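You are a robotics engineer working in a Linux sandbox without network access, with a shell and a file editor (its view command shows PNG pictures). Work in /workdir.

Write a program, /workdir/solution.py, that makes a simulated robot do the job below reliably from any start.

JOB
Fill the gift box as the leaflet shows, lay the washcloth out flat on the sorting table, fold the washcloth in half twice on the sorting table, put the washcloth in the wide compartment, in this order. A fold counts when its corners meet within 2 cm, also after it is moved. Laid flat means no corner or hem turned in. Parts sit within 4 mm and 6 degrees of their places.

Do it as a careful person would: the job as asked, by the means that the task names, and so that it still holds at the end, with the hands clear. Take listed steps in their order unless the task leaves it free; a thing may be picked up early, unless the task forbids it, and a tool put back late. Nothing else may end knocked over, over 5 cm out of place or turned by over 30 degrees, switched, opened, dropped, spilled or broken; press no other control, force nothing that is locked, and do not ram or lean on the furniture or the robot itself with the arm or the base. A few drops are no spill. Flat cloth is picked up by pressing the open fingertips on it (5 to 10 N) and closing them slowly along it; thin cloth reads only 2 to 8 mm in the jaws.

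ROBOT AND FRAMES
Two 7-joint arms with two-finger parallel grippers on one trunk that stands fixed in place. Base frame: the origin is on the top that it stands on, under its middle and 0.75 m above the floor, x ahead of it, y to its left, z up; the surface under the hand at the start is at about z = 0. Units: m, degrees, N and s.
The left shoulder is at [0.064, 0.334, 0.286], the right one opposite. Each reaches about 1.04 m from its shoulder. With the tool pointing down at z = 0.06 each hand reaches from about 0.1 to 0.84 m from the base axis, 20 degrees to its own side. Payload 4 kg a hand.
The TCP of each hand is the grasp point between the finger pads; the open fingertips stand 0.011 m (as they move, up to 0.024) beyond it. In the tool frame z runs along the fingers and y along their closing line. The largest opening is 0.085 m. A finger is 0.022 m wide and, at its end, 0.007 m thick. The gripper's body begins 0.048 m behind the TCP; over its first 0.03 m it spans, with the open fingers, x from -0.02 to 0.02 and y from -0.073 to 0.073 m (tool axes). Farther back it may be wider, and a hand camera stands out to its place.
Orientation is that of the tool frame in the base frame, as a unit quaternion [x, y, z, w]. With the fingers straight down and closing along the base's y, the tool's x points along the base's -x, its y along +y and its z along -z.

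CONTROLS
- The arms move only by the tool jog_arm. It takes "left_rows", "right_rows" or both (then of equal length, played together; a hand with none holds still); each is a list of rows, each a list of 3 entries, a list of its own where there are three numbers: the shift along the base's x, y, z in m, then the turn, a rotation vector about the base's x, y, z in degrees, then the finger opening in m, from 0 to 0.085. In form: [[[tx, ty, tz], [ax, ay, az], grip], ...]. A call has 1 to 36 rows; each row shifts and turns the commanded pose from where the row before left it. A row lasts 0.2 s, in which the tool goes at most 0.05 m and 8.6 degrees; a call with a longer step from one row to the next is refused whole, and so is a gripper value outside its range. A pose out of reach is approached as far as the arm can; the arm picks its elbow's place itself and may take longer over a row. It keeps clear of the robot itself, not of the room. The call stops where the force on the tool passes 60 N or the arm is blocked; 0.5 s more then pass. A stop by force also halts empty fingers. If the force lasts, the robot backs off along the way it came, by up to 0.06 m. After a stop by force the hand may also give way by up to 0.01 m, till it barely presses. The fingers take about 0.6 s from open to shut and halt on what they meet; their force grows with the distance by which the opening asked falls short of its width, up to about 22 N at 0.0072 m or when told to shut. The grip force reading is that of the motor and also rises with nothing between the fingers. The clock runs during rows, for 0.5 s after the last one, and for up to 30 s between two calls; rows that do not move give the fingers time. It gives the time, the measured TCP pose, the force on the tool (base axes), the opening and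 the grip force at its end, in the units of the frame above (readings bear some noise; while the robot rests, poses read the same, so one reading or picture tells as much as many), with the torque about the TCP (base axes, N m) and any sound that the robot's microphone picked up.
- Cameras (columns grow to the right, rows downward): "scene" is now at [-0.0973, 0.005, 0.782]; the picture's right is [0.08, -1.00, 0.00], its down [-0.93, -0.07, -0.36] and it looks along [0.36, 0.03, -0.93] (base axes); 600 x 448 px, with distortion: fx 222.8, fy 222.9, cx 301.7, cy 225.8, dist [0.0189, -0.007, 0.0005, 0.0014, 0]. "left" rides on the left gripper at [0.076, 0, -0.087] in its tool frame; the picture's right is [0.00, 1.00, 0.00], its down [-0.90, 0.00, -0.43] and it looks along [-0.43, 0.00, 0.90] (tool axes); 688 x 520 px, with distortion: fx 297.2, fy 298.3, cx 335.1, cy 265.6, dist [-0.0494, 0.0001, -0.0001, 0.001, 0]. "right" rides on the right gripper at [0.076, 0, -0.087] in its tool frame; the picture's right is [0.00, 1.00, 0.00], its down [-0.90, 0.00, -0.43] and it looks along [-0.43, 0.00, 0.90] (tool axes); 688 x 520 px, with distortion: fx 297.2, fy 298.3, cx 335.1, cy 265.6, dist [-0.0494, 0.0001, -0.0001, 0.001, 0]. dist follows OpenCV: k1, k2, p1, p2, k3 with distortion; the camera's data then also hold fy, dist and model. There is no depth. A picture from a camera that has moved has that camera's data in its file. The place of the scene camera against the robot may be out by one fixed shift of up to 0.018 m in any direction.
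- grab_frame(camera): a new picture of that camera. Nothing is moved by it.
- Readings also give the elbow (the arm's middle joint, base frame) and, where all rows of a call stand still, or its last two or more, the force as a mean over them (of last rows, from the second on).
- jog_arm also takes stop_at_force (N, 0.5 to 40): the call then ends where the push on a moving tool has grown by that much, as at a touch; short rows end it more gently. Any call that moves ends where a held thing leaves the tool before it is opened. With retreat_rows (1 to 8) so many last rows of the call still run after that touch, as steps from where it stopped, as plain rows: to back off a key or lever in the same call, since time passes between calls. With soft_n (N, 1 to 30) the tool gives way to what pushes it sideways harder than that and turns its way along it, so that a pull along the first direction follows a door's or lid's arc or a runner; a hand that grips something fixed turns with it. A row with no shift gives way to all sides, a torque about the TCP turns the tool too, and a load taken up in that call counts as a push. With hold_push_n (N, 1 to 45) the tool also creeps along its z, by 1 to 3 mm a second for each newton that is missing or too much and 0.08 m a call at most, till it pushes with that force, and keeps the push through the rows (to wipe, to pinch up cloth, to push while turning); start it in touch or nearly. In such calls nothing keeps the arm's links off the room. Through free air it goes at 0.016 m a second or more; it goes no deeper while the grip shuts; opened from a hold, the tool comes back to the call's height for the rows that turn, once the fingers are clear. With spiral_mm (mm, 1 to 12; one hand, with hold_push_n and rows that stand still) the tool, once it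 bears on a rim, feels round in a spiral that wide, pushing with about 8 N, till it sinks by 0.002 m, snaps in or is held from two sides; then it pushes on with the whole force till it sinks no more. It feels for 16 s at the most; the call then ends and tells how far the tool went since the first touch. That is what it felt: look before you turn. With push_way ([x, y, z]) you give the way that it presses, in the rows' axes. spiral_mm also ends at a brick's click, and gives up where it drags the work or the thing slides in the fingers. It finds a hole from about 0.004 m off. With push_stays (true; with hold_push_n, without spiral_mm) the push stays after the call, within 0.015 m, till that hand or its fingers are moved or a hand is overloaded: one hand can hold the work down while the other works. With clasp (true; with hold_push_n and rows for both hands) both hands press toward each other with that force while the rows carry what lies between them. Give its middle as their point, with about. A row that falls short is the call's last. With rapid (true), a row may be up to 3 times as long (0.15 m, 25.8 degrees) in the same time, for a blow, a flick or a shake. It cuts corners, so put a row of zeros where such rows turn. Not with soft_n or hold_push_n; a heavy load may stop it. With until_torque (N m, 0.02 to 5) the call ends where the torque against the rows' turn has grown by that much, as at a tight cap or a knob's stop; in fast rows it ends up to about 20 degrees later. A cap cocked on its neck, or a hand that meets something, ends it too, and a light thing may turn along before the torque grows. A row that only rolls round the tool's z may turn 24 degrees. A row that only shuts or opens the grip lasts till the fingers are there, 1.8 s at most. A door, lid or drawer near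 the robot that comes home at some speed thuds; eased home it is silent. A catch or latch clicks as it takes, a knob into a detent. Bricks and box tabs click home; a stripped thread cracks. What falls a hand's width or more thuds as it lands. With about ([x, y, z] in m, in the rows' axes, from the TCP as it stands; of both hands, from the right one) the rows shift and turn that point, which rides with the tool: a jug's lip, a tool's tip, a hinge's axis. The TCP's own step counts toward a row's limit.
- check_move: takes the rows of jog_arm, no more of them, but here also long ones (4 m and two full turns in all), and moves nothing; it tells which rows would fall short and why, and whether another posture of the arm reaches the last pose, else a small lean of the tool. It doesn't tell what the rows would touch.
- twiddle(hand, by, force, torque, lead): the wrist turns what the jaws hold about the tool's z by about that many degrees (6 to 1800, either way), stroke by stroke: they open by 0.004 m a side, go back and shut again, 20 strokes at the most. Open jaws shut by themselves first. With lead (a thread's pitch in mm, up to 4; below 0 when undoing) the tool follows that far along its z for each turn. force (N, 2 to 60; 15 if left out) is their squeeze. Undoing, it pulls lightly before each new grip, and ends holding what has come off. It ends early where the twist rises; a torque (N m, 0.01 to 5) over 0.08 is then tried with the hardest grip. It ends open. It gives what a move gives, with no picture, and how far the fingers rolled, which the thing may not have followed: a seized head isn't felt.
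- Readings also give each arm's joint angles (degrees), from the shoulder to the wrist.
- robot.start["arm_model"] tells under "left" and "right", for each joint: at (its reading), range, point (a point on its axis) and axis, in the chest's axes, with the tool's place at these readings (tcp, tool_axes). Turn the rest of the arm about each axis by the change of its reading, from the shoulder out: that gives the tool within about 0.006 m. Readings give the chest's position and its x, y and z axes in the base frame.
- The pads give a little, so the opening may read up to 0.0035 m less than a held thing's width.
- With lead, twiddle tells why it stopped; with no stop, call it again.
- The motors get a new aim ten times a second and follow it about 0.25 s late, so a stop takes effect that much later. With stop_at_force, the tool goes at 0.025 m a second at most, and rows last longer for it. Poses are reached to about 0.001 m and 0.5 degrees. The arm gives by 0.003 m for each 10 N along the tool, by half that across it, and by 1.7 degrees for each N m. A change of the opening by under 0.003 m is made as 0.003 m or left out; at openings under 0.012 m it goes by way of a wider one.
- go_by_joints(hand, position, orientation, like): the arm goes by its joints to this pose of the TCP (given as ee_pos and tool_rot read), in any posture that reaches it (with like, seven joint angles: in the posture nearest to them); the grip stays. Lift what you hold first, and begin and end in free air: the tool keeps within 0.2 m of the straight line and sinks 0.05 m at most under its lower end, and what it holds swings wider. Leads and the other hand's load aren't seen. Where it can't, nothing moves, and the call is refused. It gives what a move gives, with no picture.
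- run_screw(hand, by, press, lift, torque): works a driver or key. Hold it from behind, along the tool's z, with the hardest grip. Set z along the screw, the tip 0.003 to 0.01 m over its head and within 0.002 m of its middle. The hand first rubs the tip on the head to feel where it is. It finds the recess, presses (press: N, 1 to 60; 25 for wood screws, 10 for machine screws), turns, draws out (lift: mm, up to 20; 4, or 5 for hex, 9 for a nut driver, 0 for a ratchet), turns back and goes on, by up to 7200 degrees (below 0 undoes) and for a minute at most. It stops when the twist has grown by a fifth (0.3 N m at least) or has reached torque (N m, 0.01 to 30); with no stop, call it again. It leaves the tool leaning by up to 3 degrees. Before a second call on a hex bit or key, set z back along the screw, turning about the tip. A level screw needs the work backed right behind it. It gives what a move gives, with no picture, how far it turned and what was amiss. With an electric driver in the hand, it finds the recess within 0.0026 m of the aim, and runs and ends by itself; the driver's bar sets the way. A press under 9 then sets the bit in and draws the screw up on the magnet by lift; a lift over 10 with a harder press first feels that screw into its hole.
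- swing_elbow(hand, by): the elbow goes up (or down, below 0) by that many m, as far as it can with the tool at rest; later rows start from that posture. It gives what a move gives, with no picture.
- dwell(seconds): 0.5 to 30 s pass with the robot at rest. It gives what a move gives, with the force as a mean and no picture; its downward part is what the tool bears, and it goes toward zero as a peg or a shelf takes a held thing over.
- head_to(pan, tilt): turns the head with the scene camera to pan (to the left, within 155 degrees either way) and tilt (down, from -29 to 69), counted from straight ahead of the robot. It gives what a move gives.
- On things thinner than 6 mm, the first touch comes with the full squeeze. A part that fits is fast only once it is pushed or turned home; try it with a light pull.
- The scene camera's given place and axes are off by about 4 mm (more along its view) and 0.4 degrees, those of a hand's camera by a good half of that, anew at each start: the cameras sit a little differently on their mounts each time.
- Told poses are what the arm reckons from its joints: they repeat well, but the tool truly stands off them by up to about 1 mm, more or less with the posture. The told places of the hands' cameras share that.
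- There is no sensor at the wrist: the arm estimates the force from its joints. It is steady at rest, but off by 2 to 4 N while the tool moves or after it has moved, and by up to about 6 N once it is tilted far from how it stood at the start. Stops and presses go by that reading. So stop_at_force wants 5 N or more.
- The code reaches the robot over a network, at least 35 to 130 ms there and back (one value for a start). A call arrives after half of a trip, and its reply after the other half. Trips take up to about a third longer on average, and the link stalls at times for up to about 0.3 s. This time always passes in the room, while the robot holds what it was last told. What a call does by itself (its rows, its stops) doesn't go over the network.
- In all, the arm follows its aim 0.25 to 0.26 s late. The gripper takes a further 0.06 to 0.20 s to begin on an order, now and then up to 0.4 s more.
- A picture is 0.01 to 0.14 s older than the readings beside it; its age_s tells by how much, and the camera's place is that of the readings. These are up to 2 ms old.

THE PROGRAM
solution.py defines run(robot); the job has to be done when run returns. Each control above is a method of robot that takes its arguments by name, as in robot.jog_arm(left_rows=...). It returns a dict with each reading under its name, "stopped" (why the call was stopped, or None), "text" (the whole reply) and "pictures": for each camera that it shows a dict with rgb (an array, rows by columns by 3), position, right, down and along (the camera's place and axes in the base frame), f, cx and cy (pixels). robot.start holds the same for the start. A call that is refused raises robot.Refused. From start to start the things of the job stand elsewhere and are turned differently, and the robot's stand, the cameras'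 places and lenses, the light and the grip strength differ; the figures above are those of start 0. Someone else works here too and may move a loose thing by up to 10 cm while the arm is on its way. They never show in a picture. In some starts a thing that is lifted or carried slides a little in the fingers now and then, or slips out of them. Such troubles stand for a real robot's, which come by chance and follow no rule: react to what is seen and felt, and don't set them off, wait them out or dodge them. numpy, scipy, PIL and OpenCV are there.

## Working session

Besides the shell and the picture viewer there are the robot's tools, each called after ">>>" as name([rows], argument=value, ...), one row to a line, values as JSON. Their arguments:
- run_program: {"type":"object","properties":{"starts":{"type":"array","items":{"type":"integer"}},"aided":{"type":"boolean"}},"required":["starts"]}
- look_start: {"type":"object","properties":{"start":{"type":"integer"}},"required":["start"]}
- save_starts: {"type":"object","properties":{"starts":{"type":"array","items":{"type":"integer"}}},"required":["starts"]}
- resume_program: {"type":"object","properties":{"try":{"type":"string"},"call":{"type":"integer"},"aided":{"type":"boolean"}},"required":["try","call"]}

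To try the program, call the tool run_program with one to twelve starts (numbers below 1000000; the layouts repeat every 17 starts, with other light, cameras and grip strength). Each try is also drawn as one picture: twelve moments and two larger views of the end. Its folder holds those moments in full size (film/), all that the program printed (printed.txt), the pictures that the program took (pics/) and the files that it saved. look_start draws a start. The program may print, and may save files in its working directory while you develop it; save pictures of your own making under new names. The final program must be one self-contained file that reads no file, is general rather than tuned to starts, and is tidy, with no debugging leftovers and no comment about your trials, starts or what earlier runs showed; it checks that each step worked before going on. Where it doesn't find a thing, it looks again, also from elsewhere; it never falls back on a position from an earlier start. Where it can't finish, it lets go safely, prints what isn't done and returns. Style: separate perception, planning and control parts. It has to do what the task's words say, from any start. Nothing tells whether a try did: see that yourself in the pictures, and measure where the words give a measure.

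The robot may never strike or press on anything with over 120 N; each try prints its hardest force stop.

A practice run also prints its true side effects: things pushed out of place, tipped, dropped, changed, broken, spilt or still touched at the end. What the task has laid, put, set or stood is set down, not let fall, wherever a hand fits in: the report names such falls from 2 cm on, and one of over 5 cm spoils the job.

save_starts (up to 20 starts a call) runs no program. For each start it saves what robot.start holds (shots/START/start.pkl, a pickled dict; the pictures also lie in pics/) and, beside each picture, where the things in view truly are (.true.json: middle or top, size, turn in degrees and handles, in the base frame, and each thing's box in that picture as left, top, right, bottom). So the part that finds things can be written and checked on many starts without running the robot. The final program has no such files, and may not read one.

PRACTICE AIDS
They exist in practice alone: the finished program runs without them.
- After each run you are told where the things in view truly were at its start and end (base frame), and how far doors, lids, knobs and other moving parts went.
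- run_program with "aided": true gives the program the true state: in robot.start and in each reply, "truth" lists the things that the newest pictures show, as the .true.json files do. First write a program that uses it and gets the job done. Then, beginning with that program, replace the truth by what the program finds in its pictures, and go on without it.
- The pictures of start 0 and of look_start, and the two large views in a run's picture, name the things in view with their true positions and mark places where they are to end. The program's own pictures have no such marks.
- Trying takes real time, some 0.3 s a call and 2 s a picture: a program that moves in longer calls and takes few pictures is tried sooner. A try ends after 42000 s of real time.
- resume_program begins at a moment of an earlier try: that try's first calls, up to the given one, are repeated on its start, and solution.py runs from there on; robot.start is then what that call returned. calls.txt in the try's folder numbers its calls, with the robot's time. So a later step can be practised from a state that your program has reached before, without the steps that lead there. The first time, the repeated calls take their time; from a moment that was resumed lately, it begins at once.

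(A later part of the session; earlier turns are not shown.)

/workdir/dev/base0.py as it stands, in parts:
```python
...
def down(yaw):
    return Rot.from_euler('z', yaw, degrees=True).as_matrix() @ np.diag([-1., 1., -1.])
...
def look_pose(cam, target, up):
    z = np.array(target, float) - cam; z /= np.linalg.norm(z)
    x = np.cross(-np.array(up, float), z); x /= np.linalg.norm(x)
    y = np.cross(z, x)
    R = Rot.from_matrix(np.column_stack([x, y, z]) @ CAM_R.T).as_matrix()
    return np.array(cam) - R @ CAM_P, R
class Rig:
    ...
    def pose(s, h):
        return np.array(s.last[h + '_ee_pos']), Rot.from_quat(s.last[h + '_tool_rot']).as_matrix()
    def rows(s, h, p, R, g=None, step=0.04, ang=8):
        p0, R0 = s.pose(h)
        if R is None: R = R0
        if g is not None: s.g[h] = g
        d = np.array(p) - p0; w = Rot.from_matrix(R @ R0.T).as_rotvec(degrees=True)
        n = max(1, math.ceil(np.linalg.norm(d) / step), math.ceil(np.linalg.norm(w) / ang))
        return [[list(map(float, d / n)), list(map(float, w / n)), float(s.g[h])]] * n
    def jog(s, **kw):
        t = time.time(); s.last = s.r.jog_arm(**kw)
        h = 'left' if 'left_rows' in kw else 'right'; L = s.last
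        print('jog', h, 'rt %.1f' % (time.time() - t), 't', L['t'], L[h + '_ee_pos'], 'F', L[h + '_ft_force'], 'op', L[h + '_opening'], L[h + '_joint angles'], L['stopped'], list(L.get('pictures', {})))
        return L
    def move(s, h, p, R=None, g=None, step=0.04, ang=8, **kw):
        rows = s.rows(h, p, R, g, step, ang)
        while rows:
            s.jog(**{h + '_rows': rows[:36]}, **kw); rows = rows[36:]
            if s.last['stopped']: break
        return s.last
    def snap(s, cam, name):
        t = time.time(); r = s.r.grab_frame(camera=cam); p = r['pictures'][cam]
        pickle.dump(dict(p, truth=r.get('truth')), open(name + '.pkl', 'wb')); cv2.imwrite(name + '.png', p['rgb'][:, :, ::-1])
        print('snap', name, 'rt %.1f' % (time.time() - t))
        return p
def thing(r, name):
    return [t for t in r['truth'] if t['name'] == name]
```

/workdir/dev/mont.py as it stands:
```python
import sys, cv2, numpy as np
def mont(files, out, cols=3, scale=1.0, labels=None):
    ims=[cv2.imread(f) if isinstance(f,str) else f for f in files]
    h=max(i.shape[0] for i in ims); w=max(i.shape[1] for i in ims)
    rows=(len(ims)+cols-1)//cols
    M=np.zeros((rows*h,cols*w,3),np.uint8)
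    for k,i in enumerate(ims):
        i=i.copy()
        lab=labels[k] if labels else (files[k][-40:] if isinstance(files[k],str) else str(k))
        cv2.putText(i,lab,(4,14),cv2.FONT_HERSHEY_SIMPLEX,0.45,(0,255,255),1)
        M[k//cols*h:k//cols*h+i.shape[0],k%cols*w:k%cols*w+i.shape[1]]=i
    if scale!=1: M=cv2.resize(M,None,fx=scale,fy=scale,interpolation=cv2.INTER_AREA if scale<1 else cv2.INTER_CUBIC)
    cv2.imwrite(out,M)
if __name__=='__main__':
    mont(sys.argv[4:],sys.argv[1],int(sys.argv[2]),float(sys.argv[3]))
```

```bash
cd /workdir; ls -R runs | head -70; head -c 1500 runs/002_start1/printed.txt; head -5 runs/002_start1/calls.txt
```

```text
runs:
002_start1

runs/002_start1:
box_a.pkl
box_a.png
box_b.pkl
box_b.png
calls.txt
cloth.pkl
cloth.png
film
film.png
leaf0.pkl
leaf0.png
leaf1.pkl
leaf1.png
leaf2.pkl
leaf2.png
leaf3.pkl
leaf3.png
leaf4.pkl
leaf4.png
pics
printed.txt
sc0.pkl
sc0.png
sc1.pkl
sc1.png
solution.py
strips_a.pkl
strips_a.png
strips_b.pkl
strips_b.png

runs/002_start1/film:
00_0s.png
01_4s.png
02_4s.png
03_11s.png
04_16s.png
05_16s.png
06_22s.png
07_22s.png
08_28s.png
09_29s.png
10_29s.png
11_29s.png

runs/002_start1/pics:
000_left.json
000_left.png
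000_right.json
000_right.png
000_scene.json
000_scene.png
003_scene.json
003_scene.png
005_right.json
005_right.png
007_right.json
007_right.png
011_right.json
011_right.png
013_right.json
013_right.png
017_right.json
017_right.png
019_right.json
019_right.png
/workdir/runs/002_start1 ['.link', 'solution.py', 'printed.txt', 'pics'] True 2
['Refused', 'start']
jog left rt 0.9 t 1.3 [0.4582, -0.0265, 0.4582] F [-0.8, 0.3, -2.0] op 0.085 [40.7, 37.2, -3.9, 25.1, 2.6, 117.2, 137.4] None []
t: 1.3
left_ee_pos: [0.4582, -0.0265, 0.4582]
left_tool_rot: [0.0, 1.0, -0.003, 0.003]
left_ft_force: [-0.8, 0.3, -2.0]
left_ft_torque: [0.11, -0.01, -0.06]
left_opening: 0.085
left_grip_force: 0.1
left_joint angles: [40.7, 37.2, -3.9, 25.1, 2.6, 117.2, 137.4]
left_elbow: [0.256, 0.169, 0.621]
left hand out of reach, approached as far as the arm can: row 3 (row 3: joint 6 at its end (1 is at the shoulder); short by 0.015 m and 0.0 degrees)
right_ee_pos: [0.4078, -0.6322, 0.2721]
right_tool_rot: [0.0, 1.0, -0.001, 0.0]
right_ft_force: [0.0, 0.0, 0.0]
right_ft_torque: [0.0, 0.0, 0.0]
right_opening: 0.085
right_grip_force: 0.0
right_joint angles: [-35.4, 22.3, 8.4, 85.1, -3.3, 72.8, -135.8]
right_elbow: [0.1878, -0.427, 0.6748]
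left joints allow a turn about the tool's z of: [40.0, -320.0]
chest position: [0.0001, -0.0, 0.2858]
chest axes: [[1.0, 0.0, 0.0], [0.0, 1.0, 0.0], [0.0, 0.0, 1.0]]
head pan, tilt: [3.8, 68.8]
jog left rt 1.6 t 4.2 [0.3003, 0.1994, 0.4195] F [-1.3, -0.2, 0.5] op 0.085 [29.1, -5.7, 0.9, 91.3, -0.1, 94.1, 151.8] None []
snap sc0 rt 0.6
jog right rt 1.2 t 6.4 [0.5202, -0.5301, 0.1598] F [-0.6, 1.0, -0.2] op 0.085 [-25.5, 34.1, -2.9, 87.7, 1.7, 58.4, -112.5] None []
snap strips_a rt 0.7
jog right rt 0.6 t 7.5 [0.5301, -0.5002, 0.0901 1.3 s jog_arm
2 4.2 s jog_arm
3 4.3 s grab_frame
4 6.4 s jog_arm
5 6.5 s grab_frame
```

```bash
cd /workdir/runs/002_start1; python3 ../../dev/mont.py ../../tmp/a.png 2 1.3 leaf0.png leaf1.png leaf2.png leaf4.png;  python3 ../../dev/mont.py ../../tmp/b.png 2 1.3 strips_a.png strips_b.png box_a.png box_b.png
```

```text
(no output)
```

View /workdir/tmp/a.png

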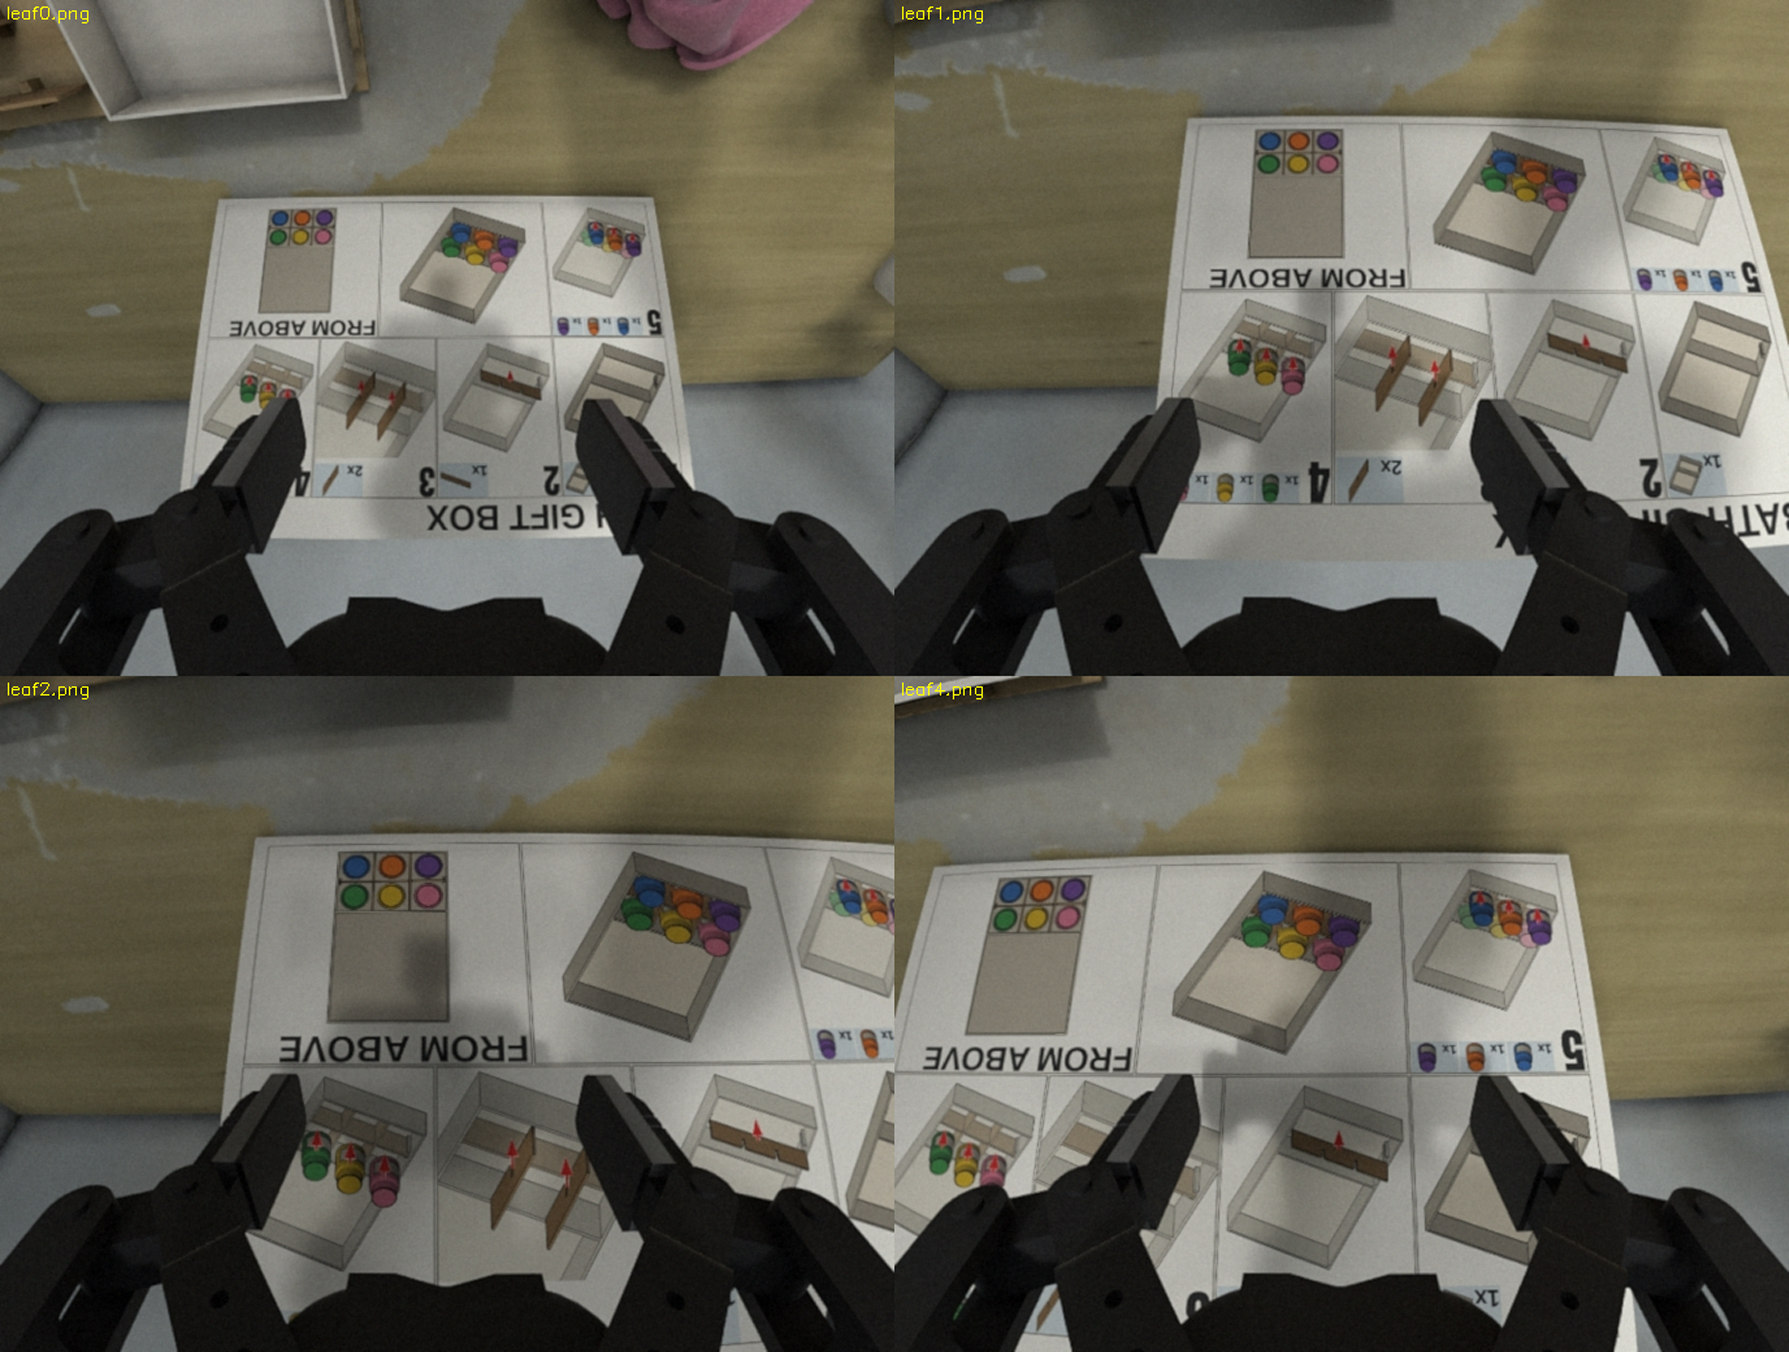

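View /workdir/tmp/b.png

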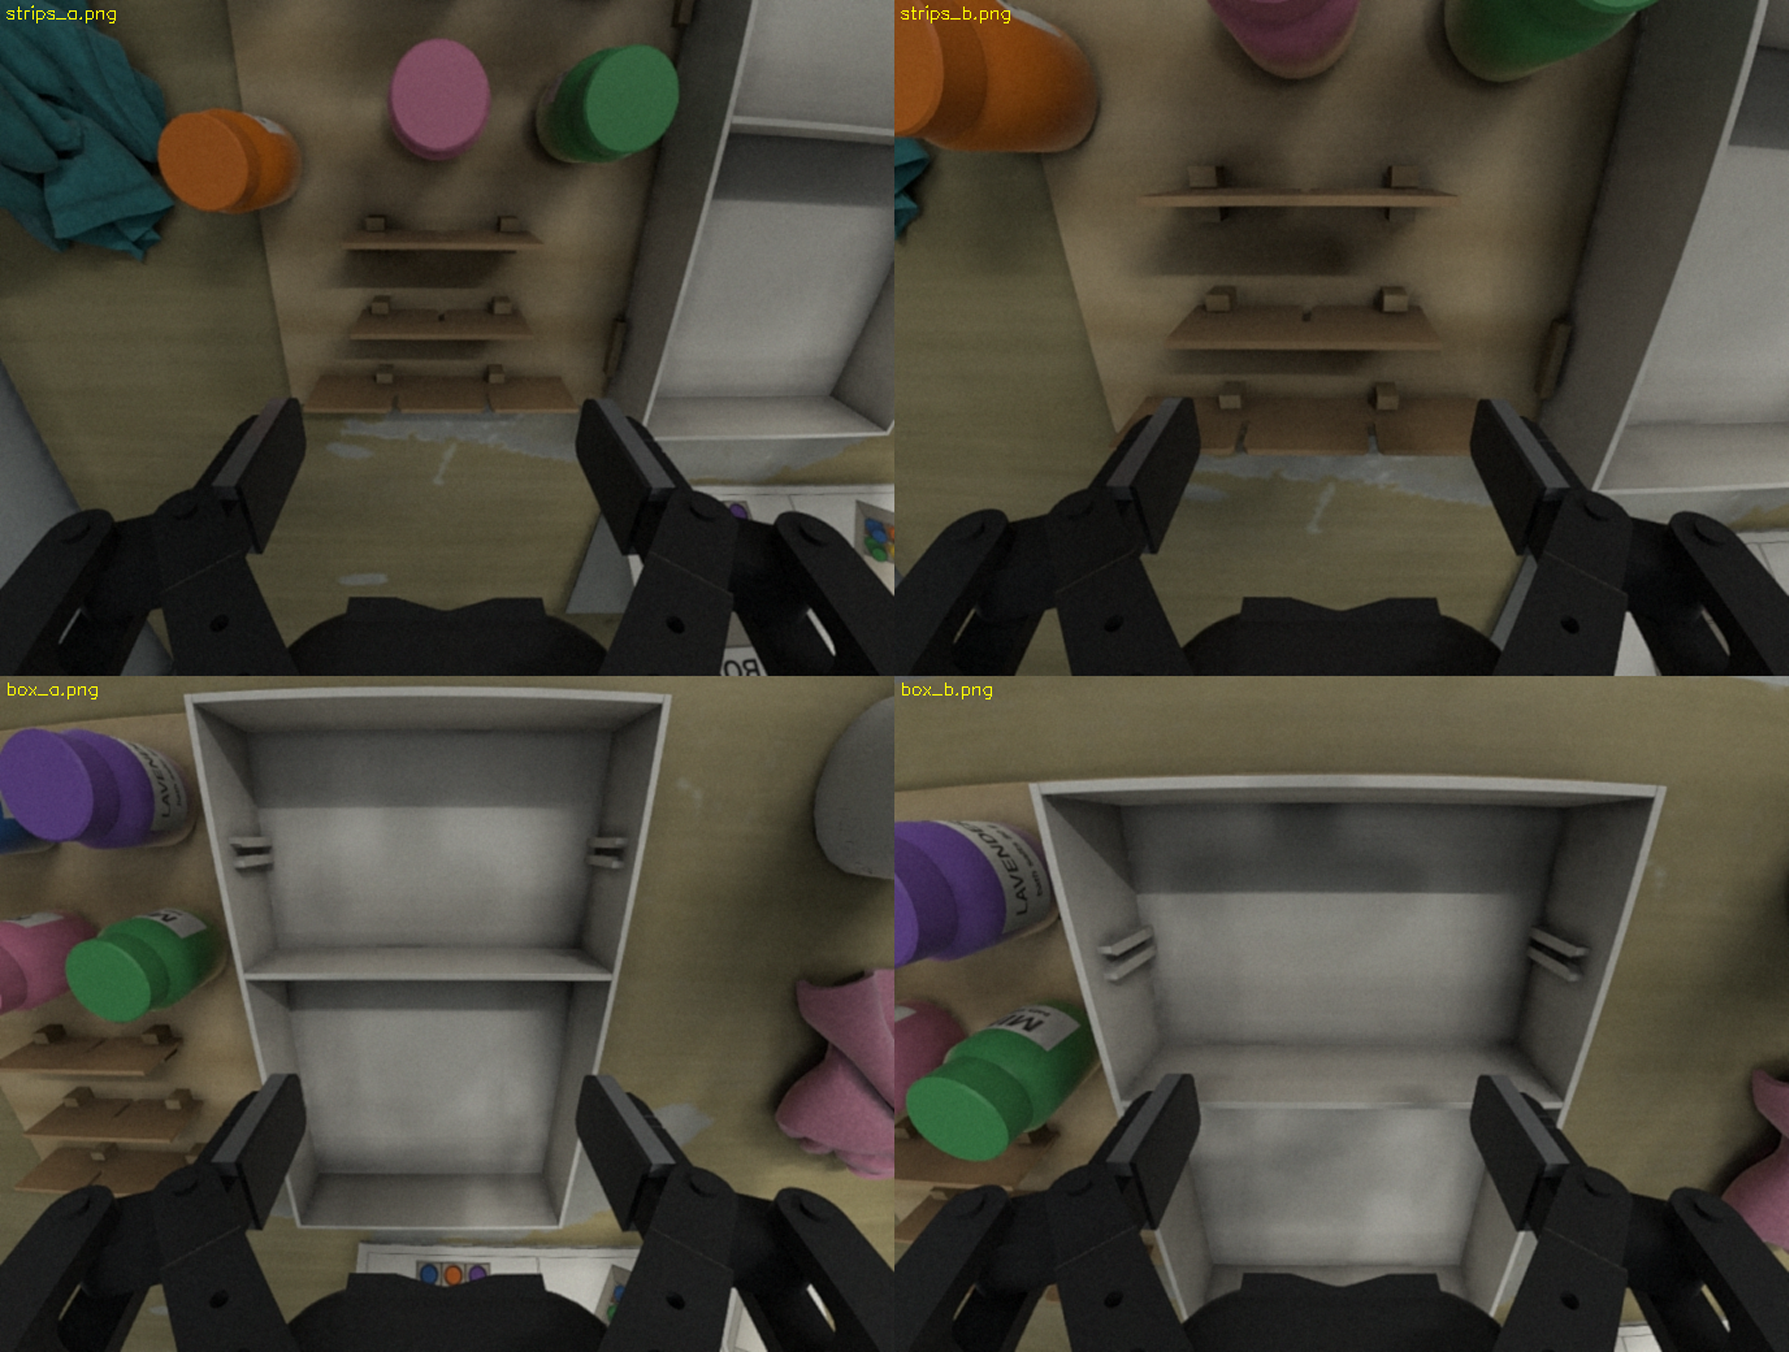

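View /workdir/runs/002_start1/film.png

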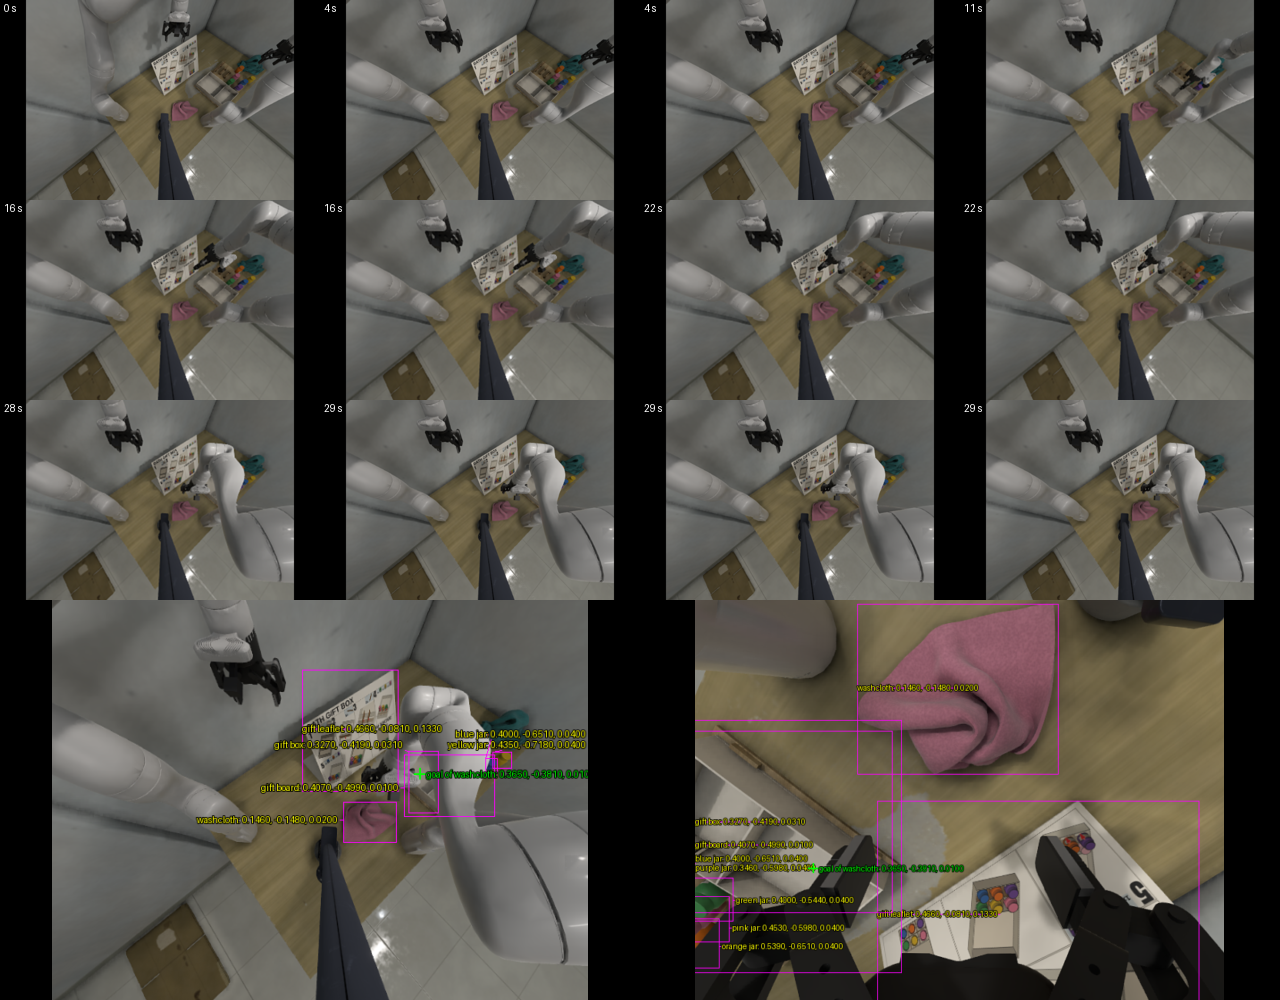

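```bash
cd /workdir; cat dev/base0.py > solution.py; cat >> solution.py <<'E'
def run(robot):
    g = Rig(robot)
    p, R = g.pose('left')
    g.move('left', [0.40, 0.05, 0.40])
    g.move('right', [0.35, -0.4, 0.3], down(0))
    g.move('right', [0.35, -0.3, 0.35], down(90))
    p, R = look_pose(np.array([0.33, -0.33, 0.42]), [0.0, 0.0, 0.25], [0, 0, 1]); print(p, R)
    print(robot.check_move(right_rows=g.rows('right', p, R, step=4, ang=360))['text'])
    try:
        g.last = robot.go_by_joints(hand='right', position=list(p), orientation=list(Rot.from_matrix(R).as_quat())); print(g.last['text'])
    except robot.Refused as e: print(e)
    g.snap('right', 'mast')
    g.move('left', [0.3, 0.1, 0.35], down(-45))
    g.move('left', [0.2, -0.05, 0.3], down(-90)); g.snap('left', 'l0')
    g.move('left', [0.15, -0.17, 0.25], down(-90)); g.snap('left', 'l1');  g.snap('scene', 'sc');  g.snap('right', 'mast2')
    for tgt in ([0.1,-0.17,0.02],[0.05,-0.17,0.02],[0.0,-0.17,0.02],[-0.05,-0.2,0.02],[-0.1,-0.2,0.02],[0.1,-0.05,0.02],[0.2,-0.3,0.02],[0.33,-0.38,0.05]):
        print(tgt, robot.check_move(left_rows=g.rows('left', tgt, None, step=4, ang=360))['text'])
E
```

```text
(no output)
```

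>>> run_program(starts=[1])

```text
start 1: the program ran to its end; ended at 26 s after 21 calls; force stops 0; side effects: none; picture: runs/003_start1/film.png
truly, at the start (base frame, m): long strip middle [0.566, -0.481, 0.028], turned -45.0 degrees; short strip middle [0.495, -0.552, 0.028], turned -45.0 degrees; short strip middle [0.53, -0.516, 0.028], turned -45.0 degrees; pink jar middle [0.453, -0.598, 0.04], turned -7.0 degrees; yellow jar middle [0.435, -0.718, 0.04], turned 44.0 degrees; green jar middle [0.4, -0.544, 0.04], turned -32.0 degrees; purple jar middle [0.346, -0.598, 0.04], turned -107.0 degrees; orange jar middle [0.539, -0.651, 0.04], turned -29.0 degrees; blue jar middle [0.4, -0.651, 0.04], turned -82.0 degrees; washcloth middle [0.146, -0.148, 0.02], its own corners [[0.178, -0.186, 0.003], [0.156, -0.073, 0.005], [0.041, -0.063, 0.007], [0.149, -0.263, 0.003]], 34% lying open; sorting table top [0.362, -0.189, 0.0], turned -45.0 degrees; wide compartment top [0.365, -0.381, 0.01], turned -45.0 degrees; gift leaflet middle [0.466, -0.081, 0.133], turned -48.0 degrees; gift board middle [0.407, -0.499, 0.01], turned -45.0 degrees; gift box middle [0.327, -0.419, 0.031], turned -45.0 degrees; teal t-shirt middle [0.606, -0.788, 0.037], its own corners (two of the hem, then the upper outer ends) [[0.662, -0.845, 0.002], [0.602, -0.801, 0.001], [0.638, -0.688, 0.001], [0.586, -0.885, 0.001]], the middle of its top edge [0.556, -0.72, 0.005], 19% lying open
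truly, at the end (base frame, m): long strip middle [0.566, -0.481, 0.028], turned -45.0 degrees; short strip middle [0.53, -0.516, 0.028], turned -45.0 degrees; pink jar middle [0.453, -0.598, 0.04], turned -7.0 degrees; yellow jar middle [0.435, -0.718, 0.04], turned 44.0 degrees; green jar middle [0.4, -0.544, 0.04], turned -32.0 degrees; purple jar middle [0.346, -0.598, 0.04], turned -107.0 degrees; orange jar middle [0.539, -0.651, 0.04], turned -29.0 degrees; blue jar middle [0.4, -0.651, 0.04], turned -82.0 degrees; washcloth middle [0.146, -0.148, 0.02], its own corners [[0.178, -0.186, 0.003], [0.156, -0.073, 0.005], [0.041, -0.063, 0.007], [0.149, -0.263, 0.003]], 34% lying open; sorting table top [0.362, -0.189, 0.0], turned -45.0 degrees; gift leaflet middle [0.466, -0.081, 0.133], turned -48.0 degrees; gift box middle [0.327, -0.419, 0.031], turned -45.0 degrees; gift board middle [0.407, -0.499, 0.01], turned -45.0 degrees
 rt 1.3 t 3.5 [0.3497, -0.3992, 0.2998] F [-0.2, 0.0, -1.1] op 0.085 [-14.1, -0.2, -0.6, 108.2, 0.1, 71.9, -166.4] None []
jog right rt 1.8 t 6.5 [0.3498, -0.2999, 0.3501] F [-0.4, 1.8, -0.4] op 0.085 [-3.1, -2.4, -8.3, 100.8, -0.3, 81.6, -95.0] None []
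[ 0.26359364 -0.26359364  0.35272897] [[ 6.80767662e-02  7.07106781e-01 -7.03822104e-01]
 [-6.80767662e-02  7.07106781e-01  7.03822104e-01]
 [ 9.95354765e-01 -1.66533454e-16  9.62750861e-02]]
right hand would fall short: row 1 (row 1: joint 6 at its end (1 is at the shoulder); short by 0.055 m and 88.0 degrees; another posture of the arm reaches the last pose)
t: 17.9
left_ee_pos: [0.3998, 0.05, 0.4]
left_tool_rot: [0.0, 1.0, -0.001, 0.0]
left_ft_force: [-0.6, -0.6, -1.5]
left_ft_torque: [0.24, -0.09, 0.01]
left_opening: 0.085
left_grip_force: 0.1
left_joint angles: [36.0, 17.6, -4.9, 68.3, 1.5, 94.0, 139.4]
left_elbow: [0.166, 0.2599, 0.6868]
right_ee_pos: [0.2636, -0.2635, 0.3528]
right_tool_rot: [-0.258, -0.62, -0.284, 0.684]
right_ft_force: [-1.4, -3.3, -2.2]
right_ft_torque: [0.18, 0.35, -0.49]
right_opening: 0.085
right_grip_force: 0.1
right_joint angles: [118.3, -69.0, 109.0, 107.9, -18.6, 97.3, 113.0]
right_elbow: [0.257, -0.6681, 0.4421]
chest position: [0.0001, -0.0, 0.2858]
chest axes: [[1.0, 0.0, 0.0], [0.0, 1.0, 0.0], [0.0, 0.0, 1.0]]
head pan, tilt: [3.8, 68.8]
snap mast rt 0.9
jog left rt 1.5 t 20.6 [0.3002, 0.1001, 0.3494] F [0.2, -0.5, -0.3] op 0.085 [-6.0, 6.8, -55.2, 94.5, 5.7, 81.5, 175.3] None []
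jog left rt 1.5 t 23.2 [0.2009, -0.0497, 0.3017] F [-0.7, 0.2, -0.6] op 0.085 [22.3, 33.9, -79.1, 89.5, 33.3, 84.7, 167.0] None []
snap l0 rt 0.8
jog left rt 0.9 t 24.7 [0.1491, -0.171, 0.2489] F [-0.7, 0.5, 0.1] op 0.085 [47.5, 45.4, -66.9, 75.8, 41.3, 84.5, 159.0] None []
snap l1 rt 0.6
snap sc rt 0.5
snap mast2 rt 0.5
[0.1, -0.17, 0.02] every row is in reach
[0.05, -0.17, 0.02] every row is in reach
[0.0, -0.17, 0.02] every row is in reach
[-0.05, -0.2, 0.02] every row is in reach
[-0.1, -0.2, 0.02] every row is in reach
[0.1, -0.05, 0.02] every row is in reach
[0.2, -0.3, 0.02] left hand would fall short: row 1 (row 1: the arm would meet the other arm; short by 0.074 m and 0.0 degrees; no clear posture reaches the last pose from here; it does with the tool turned by [-11.0, -11.0, 0.0] degrees about the base axes)
[0.33, -0.38, 0.05] left hand would fall short: row 1 (row 1: the arm would meet the other arm; short by 0.21 m and 0.0 degrees; no clear posture reaches the last pose from here)
```

```bash
cd /workdir/runs/003_start1; python3 ../../dev/mont.py ../../tmp/a.png 3 0.9 mast.png mast2.png l0.png l1.png sc.png; cat mast.pkl >/dev/null; python3 -c "
import pickle
for n in ['mast','l0','l1']:
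    p=pickle.load(open(n+'.pkl','rb')); print({k:v for k,v in p.items() if k!='rgb'})"
```

```text
{'position': array([ 0.3295, -0.3297,  0.4195]), 'right': array([0.708 , 0.7062, 0.    ]), 'down': array([ 0.2405, -0.2411, -0.9402]), 'along': array([-0.664 ,  0.6657, -0.3405]), 'f': 297.2, 'cx': 335.1, 'cy': 265.6, 'fy': 298.3, 'dist': array([-0.0494,  0.0001, -0.0001,  0.001 ,  0.    ]), 'model': 'radial', 'age_s': 0.039, 'truth': None}
{'position': array([0.2014, 0.0255, 0.3898]), 'right': array([1.0e+00, 3.4e-03, 7.0e-04]), 'down': array([ 0.0027, -0.9049,  0.4255]), 'along': array([ 0.0021, -0.4255, -0.9049]), 'f': 297.2, 'cx': 335.1, 'cy': 265.6, 'fy': 298.3, 'dist': array([-0.0494,  0.0001, -0.0001,  0.001 ,  0.    ]), 'model': 'radial', 'age_s': 0.029, 'truth': None}
{'position': array([ 0.1499, -0.0953,  0.3363]), 'right': array([ 1.    , -0.0045,  0.0046]), 'down': array([-0.006 , -0.9035,  0.4287]), 'along': array([ 0.0023, -0.4287, -0.9035]), 'f': 297.2, 'cx': 335.1, 'cy': 265.6, 'fy': 298.3, 'dist': array([-0.0494,  0.0001, -0.0001,  0.001 ,  0.    ]), 'model': 'radial', 'age_s': 0.023, 'truth': None}
```

View /workdir/tmp/a.png

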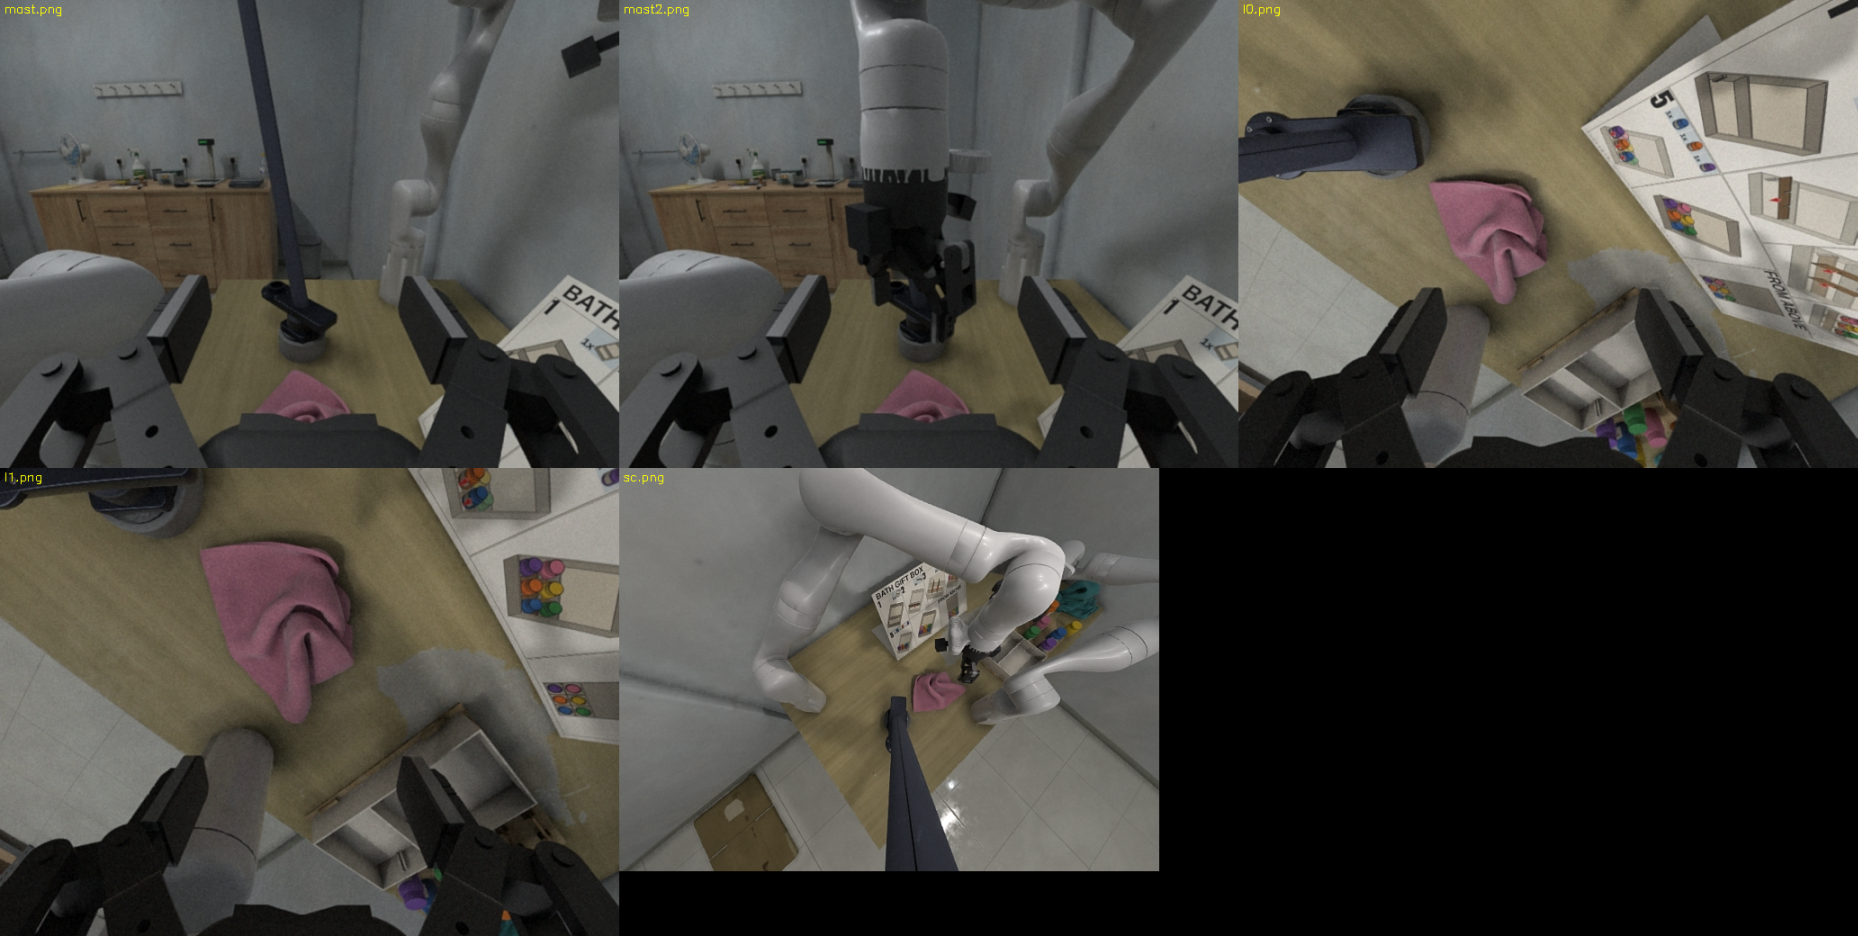

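```bash
cd /workdir; cat dev/base0.py > solution.py; cat >> solution.py <<'E'
def cl(g, cam='scene', name='x'):
    g.snap(cam, name); r = pickle.load(open(name + '.pkl', 'rb'))
    print(name, thing(r, 'washcloth'))
def run(robot):
    g = Rig(robot)
    g.move('right', [0.40, -0.45, 0.3], down(45))
    g.move('left', [0.40, 0.0, 0.37], down(0))
    g.move('left', [0.2, -0.1, 0.3], down(0))
    c = np.array(thing(robot.start, 'washcloth')[0]['own_corners'][3])
    tgt = c + [0, 0.02, 0]
    g.move('left', [tgt[0], tgt[1], 0.08], down(0), 0.05); cl(g, 'left', 'a0')
    g.move('left', [tgt[0], tgt[1], -0.005], down(0), stop_at_force=6); cl(g, 'left', 'a1')
    rows = [[[0,0,0],[0,0,0], float(o)] for o in np.linspace(0.045, 0, 8)]
    g.jog(left_rows=rows, hold_push_n=7); g.g['left'] = 0; print(g.last['text']); cl(g, 'left', 'a2')
    g.move('left', [0.17, -0.2, 0.15]); cl(g, 'scene', 'a3')
    g.move('left', [0.18, -0.13, 0.42]); cl(g, 'scene', 'a4'); cl(g, 'left', 'a5')
    robot.dwell(seconds=2); cl(g, 'scene', 'a6')
    p, R = look_pose(np.array([0.42, -0.40, 0.35]), [0.18, -0.13, 0.15], [0, 0, -1]); print(p, R)
    g.move('right', p, down(135)); g.move('right', p, R); cl(g, 'right', 'a7')
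E
```

```text
(no output)
```

>>> run_program(starts=[1], aided=true)

```text
start 1: the program ran to its end; ended at 30 s after 19 calls; force stops 0; side effects: face cloth is still touched; picture: runs/004_start1/film.png
truly, at the start (base frame, m): long strip middle [0.566, -0.481, 0.028], turned -45.0 degrees; short strip middle [0.495, -0.552, 0.028], turned -45.0 degrees; short strip middle [0.53, -0.516, 0.028], turned -45.0 degrees; pink jar middle [0.453, -0.598, 0.04], turned -7.0 degrees; yellow jar middle [0.435, -0.718, 0.04], turned 44.0 degrees; green jar middle [0.4, -0.544, 0.04], turned -32.0 degrees; purple jar middle [0.346, -0.598, 0.04], turned -107.0 degrees; orange jar middle [0.539, -0.651, 0.04], turned -29.0 degrees; blue jar middle [0.4, -0.651, 0.04], turned -82.0 degrees; washcloth middle [0.146, -0.148, 0.02], its own corners [[0.178, -0.186, 0.003], [0.156, -0.073, 0.005], [0.041, -0.063, 0.007], [0.149, -0.263, 0.003]], 34% lying open; sorting table top [0.362, -0.189, 0.0], turned -45.0 degrees; wide compartment top [0.365, -0.381, 0.01], turned -45.0 degrees; gift leaflet middle [0.466, -0.081, 0.133], turned -48.0 degrees; gift board middle [0.407, -0.499, 0.01], turned -45.0 degrees; gift box middle [0.327, -0.419, 0.031], turned -45.0 degrees; teal t-shirt middle [0.606, -0.788, 0.037], its own corners (two of the hem, then the upper outer ends) [[0.662, -0.845, 0.002], [0.602, -0.801, 0.001], [0.638, -0.688, 0.001], [0.586, -0.885, 0.001]], the middle of its top edge [0.556, -0.72, 0.005], 19% lying open
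truly, at the end (base frame, m): long strip middle [0.566, -0.481, 0.028], turned -45.0 degrees; short strip middle [0.495, -0.552, 0.028], turned -45.0 degrees; short strip middle [0.53, -0.516, 0.028], turned -45.0 degrees; pink jar middle [0.453, -0.598, 0.04], turned -7.0 degrees; yellow jar middle [0.435, -0.718, 0.04], turned 44.0 degrees; green jar middle [0.4, -0.544, 0.04], turned -32.0 degrees; purple jar middle [0.346, -0.598, 0.04], turned -107.0 degrees; orange jar middle [0.539, -0.651, 0.04], turned -29.0 degrees; blue jar middle [0.4, -0.651, 0.04], turned -82.0 degrees; washcloth middle [0.164, -0.126, 0.257], its own corners [[0.238, -0.127, 0.191], [0.148, -0.161, 0.089], [0.131, -0.157, 0.201], [0.18, -0.141, 0.381]], 13% lying open; sorting table top [0.362, -0.189, 0.0], turned -45.0 degrees; wide compartment top [0.365, -0.381, 0.01], turned -45.0 degrees; gift box middle [0.327, -0.419, 0.031], turned -45.0 degrees; gift leaflet middle [0.466, -0.081, 0.133], turned -48.0 degrees; gift board middle [0.407, -0.499, 0.01], turned -45.0 degrees
wn_corners': [[0.175, -0.194, 0.003], [0.157, -0.081, 0.005], [0.042, -0.065, 0.007], [0.147, -0.248, 0.002]], 'lies_open': 0.35}]
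jog left rt 7.4 t 19.6 [0.1699, -0.1991, 0.1468] F [-1.4, -0.1, -1.3] op 0.0086 [71.2, 40.2, -12.2, 79.8, 9.0, 60.9, 95.0] None []
snap a3 rt 1.1
a3 [{'name': 'washcloth', 'centre': [0.155, -0.157, 0.041], 'corners': [[0.166, -0.078, 0.015], [0.038, -0.106, 0.003], [0.159, -0.233, 0.024], [0.218, -0.186, 0.016]], 'top_z': 0.141, 'own_corners': [[0.177, -0.193, 0.003], [0.152, -0.084, 0.003], [0.038, -0.106, 0.003], [0.17, -0.21, 0.108]], 'lies_open': 0.27}]
jog left rt 10.5 t 22.2 [0.18, -0.13, 0.4202] F [-1.0, -0.2, -1.1] op 0.0086 [67.9, 24.0, -13.7, 55.8, 5.7, 100.7, 100.7] None []
snap a4 rt 1.0
a4 [{'name': 'washcloth', 'centre': [0.163, -0.123, 0.257], 'corners': [[0.133, -0.061, 0.185], [0.108, -0.102, 0.198], [0.176, -0.165, 0.122], [0.231, -0.124, 0.189]], 'top_z': 0.413, 'own_corners': [[0.231, -0.124, 0.189], [0.142, -0.149, 0.089], [0.138, -0.161, 0.202], [0.18, -0.141, 0.381]], 'lies_open': 0.12}]
snap a5 rt 1.1
a5 [{'name': 'washcloth', 'centre': [0.165, -0.126, 0.257], 'corners': [[0.244, -0.127, 0.194], [0.106, -0.068, 0.192], [0.104, -0.128, 0.202], [0.199, -0.163, 0.131]], 'top_z': 0.413, 'own_corners': [[0.244, -0.127, 0.194], [0.153, -0.159, 0.088], [0.132, -0.157, 0.201], [0.18, -0.141, 0.381]], 'lies_open': 0.13}]
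snap a6 rt 0.9
a6 [{'name': 'washcloth', 'centre': [0.165, -0.127, 0.257], 'corners': [[0.239, -0.126, 0.191], [0.127, -0.069, 0.183], [0.098, -0.103, 0.2], [0.17, -0.173, 0.106]], 'top_z': 0.413, 'own_corners': [[0.239, -0.126, 0.191], [0.154, -0.162, 0.088], [0.128, -0.161, 0.202], [0.18, -0.141, 0.38]], 'lies_open': 0.14}]
[ 0.34533271 -0.31599929  0.32328527] [[ 5.40937911e-01 -7.47409319e-01 -3.85701292e-01]
 [-6.08555150e-01 -6.64363839e-01  4.33913954e-01]
 [-5.80557324e-01  2.77555756e-17 -8.14219377e-01]]
jog right rt 11.6 t 28.3 [0.3446, -0.3156, 0.3242] F [0.9, 1.1, -1.6] op 0.085 [-13.2, -2.6, -15.1, 105.8, -0.4, 76.6, -46.6] None []
jog right rt 4.9 t 29.9 [0.3451, -0.3158, 0.3227] F [-0.5, 0.4, -2.3] op 0.085 [-22.5, 18.1, -7.7, 92.9, -16.8, 99.2, -32.5] None []
snap a7 rt 1.3
a7 [{'name': 'washcloth', 'centre': [0.164, -0.126, 0.257], 'corners': [[0.238, -0.127, 0.191], [0.129, -0.066, 0.184], [0.1, -0.1, 0.2], [0.164, -0.172, 0.106]], 'top_z': 0.413, 'own_corners': [[0.238, -0.127, 0.191], [0.148, -0.161, 0.089], [0.131, -0.157, 0.201], [0.18, -0.141, 0.381]], 'lies_open': 0.13}]
```

```bash
cd /workdir/runs/004_start1; python3 ../../dev/mont.py ../../tmp/a.png 3 0.9 a0.png a1.png a2.png a5.png a6.png a7.png; grep ^jog printed.txt | cut -c1-200
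```

```text
jog right rt 1.2 t 1.9 [0.4003, -0.4488, 0.3] F [0.7, 1.2, -1.3] op 0.085 [-22.5, 8.2, -3.6, 99.0, 0.6, 72.6, -116.1] None []
jog left rt 0.7 t 2.9 [0.3995, 0.0, 0.3694] F [-0.3, -0.5, 0.0] op 0.085 [40.9, 22.2, -5.2, 67.2, 2.0, 90.4, 134.3] None []
jog left rt 1.1 t 4.8 [0.1998, -0.0999, 0.3003] F [-0.3, 1.0, -0.4] op 0.085 [64.4, 21.0, -10.8, 82.1, 3.8, 77.5, 104.5] None []
jog left rt 1.4 t 6.8 [0.1544, -0.2279, 0.1034] F [0.3, -0.2, -0.5] op 0.0503 [75.4, 46.1, -9.2, 76.3, 8.0, 58.3, 93.9] None []
jog left rt 7.5 t 10.7 [0.1517, -0.2384, 0.032] F [0.5, 0.8, 3.5] op 0.0503 [76.1, 53.1, -9.0, 76.7, 9.5, 51.0, 92.5] None []
jog left rt 33.8 t 18.1 [0.1516, -0.2388, 0.0333] F [-0.6, 3.3, 7.0] op 0.0086 [76.0, 53.0, -9.2, 76.6, 9.6, 51.2, 92.5] None []
jog left rt 7.4 t 19.6 [0.1699, -0.1991, 0.1468] F [-1.4, -0.1, -1.3] op 0.0086 [71.2, 40.2, -12.2, 79.8, 9.0, 60.9, 95.0] None []
jog left rt 10.5 t 22.2 [0.18, -0.13, 0.4202] F [-1.0, -0.2, -1.1] op 0.0086 [67.9, 24.0, -13.7, 55.8, 5.7, 100.7, 100.7] None []
jog right rt 11.6 t 28.3 [0.3446, -0.3156, 0.3242] F [0.9, 1.1, -1.6] op 0.085 [-13.2, -2.6, -15.1, 105.8, -0.4, 76.6, -46.6] None []
jog right rt 4.9 t 29.9 [0.3451, -0.3158, 0.3227] F [-0.5, 0.4, -2.3] op 0.085 [-22.5, 18.1, -7.7, 92.9, -16.8, 99.2, -32.5] None []
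```

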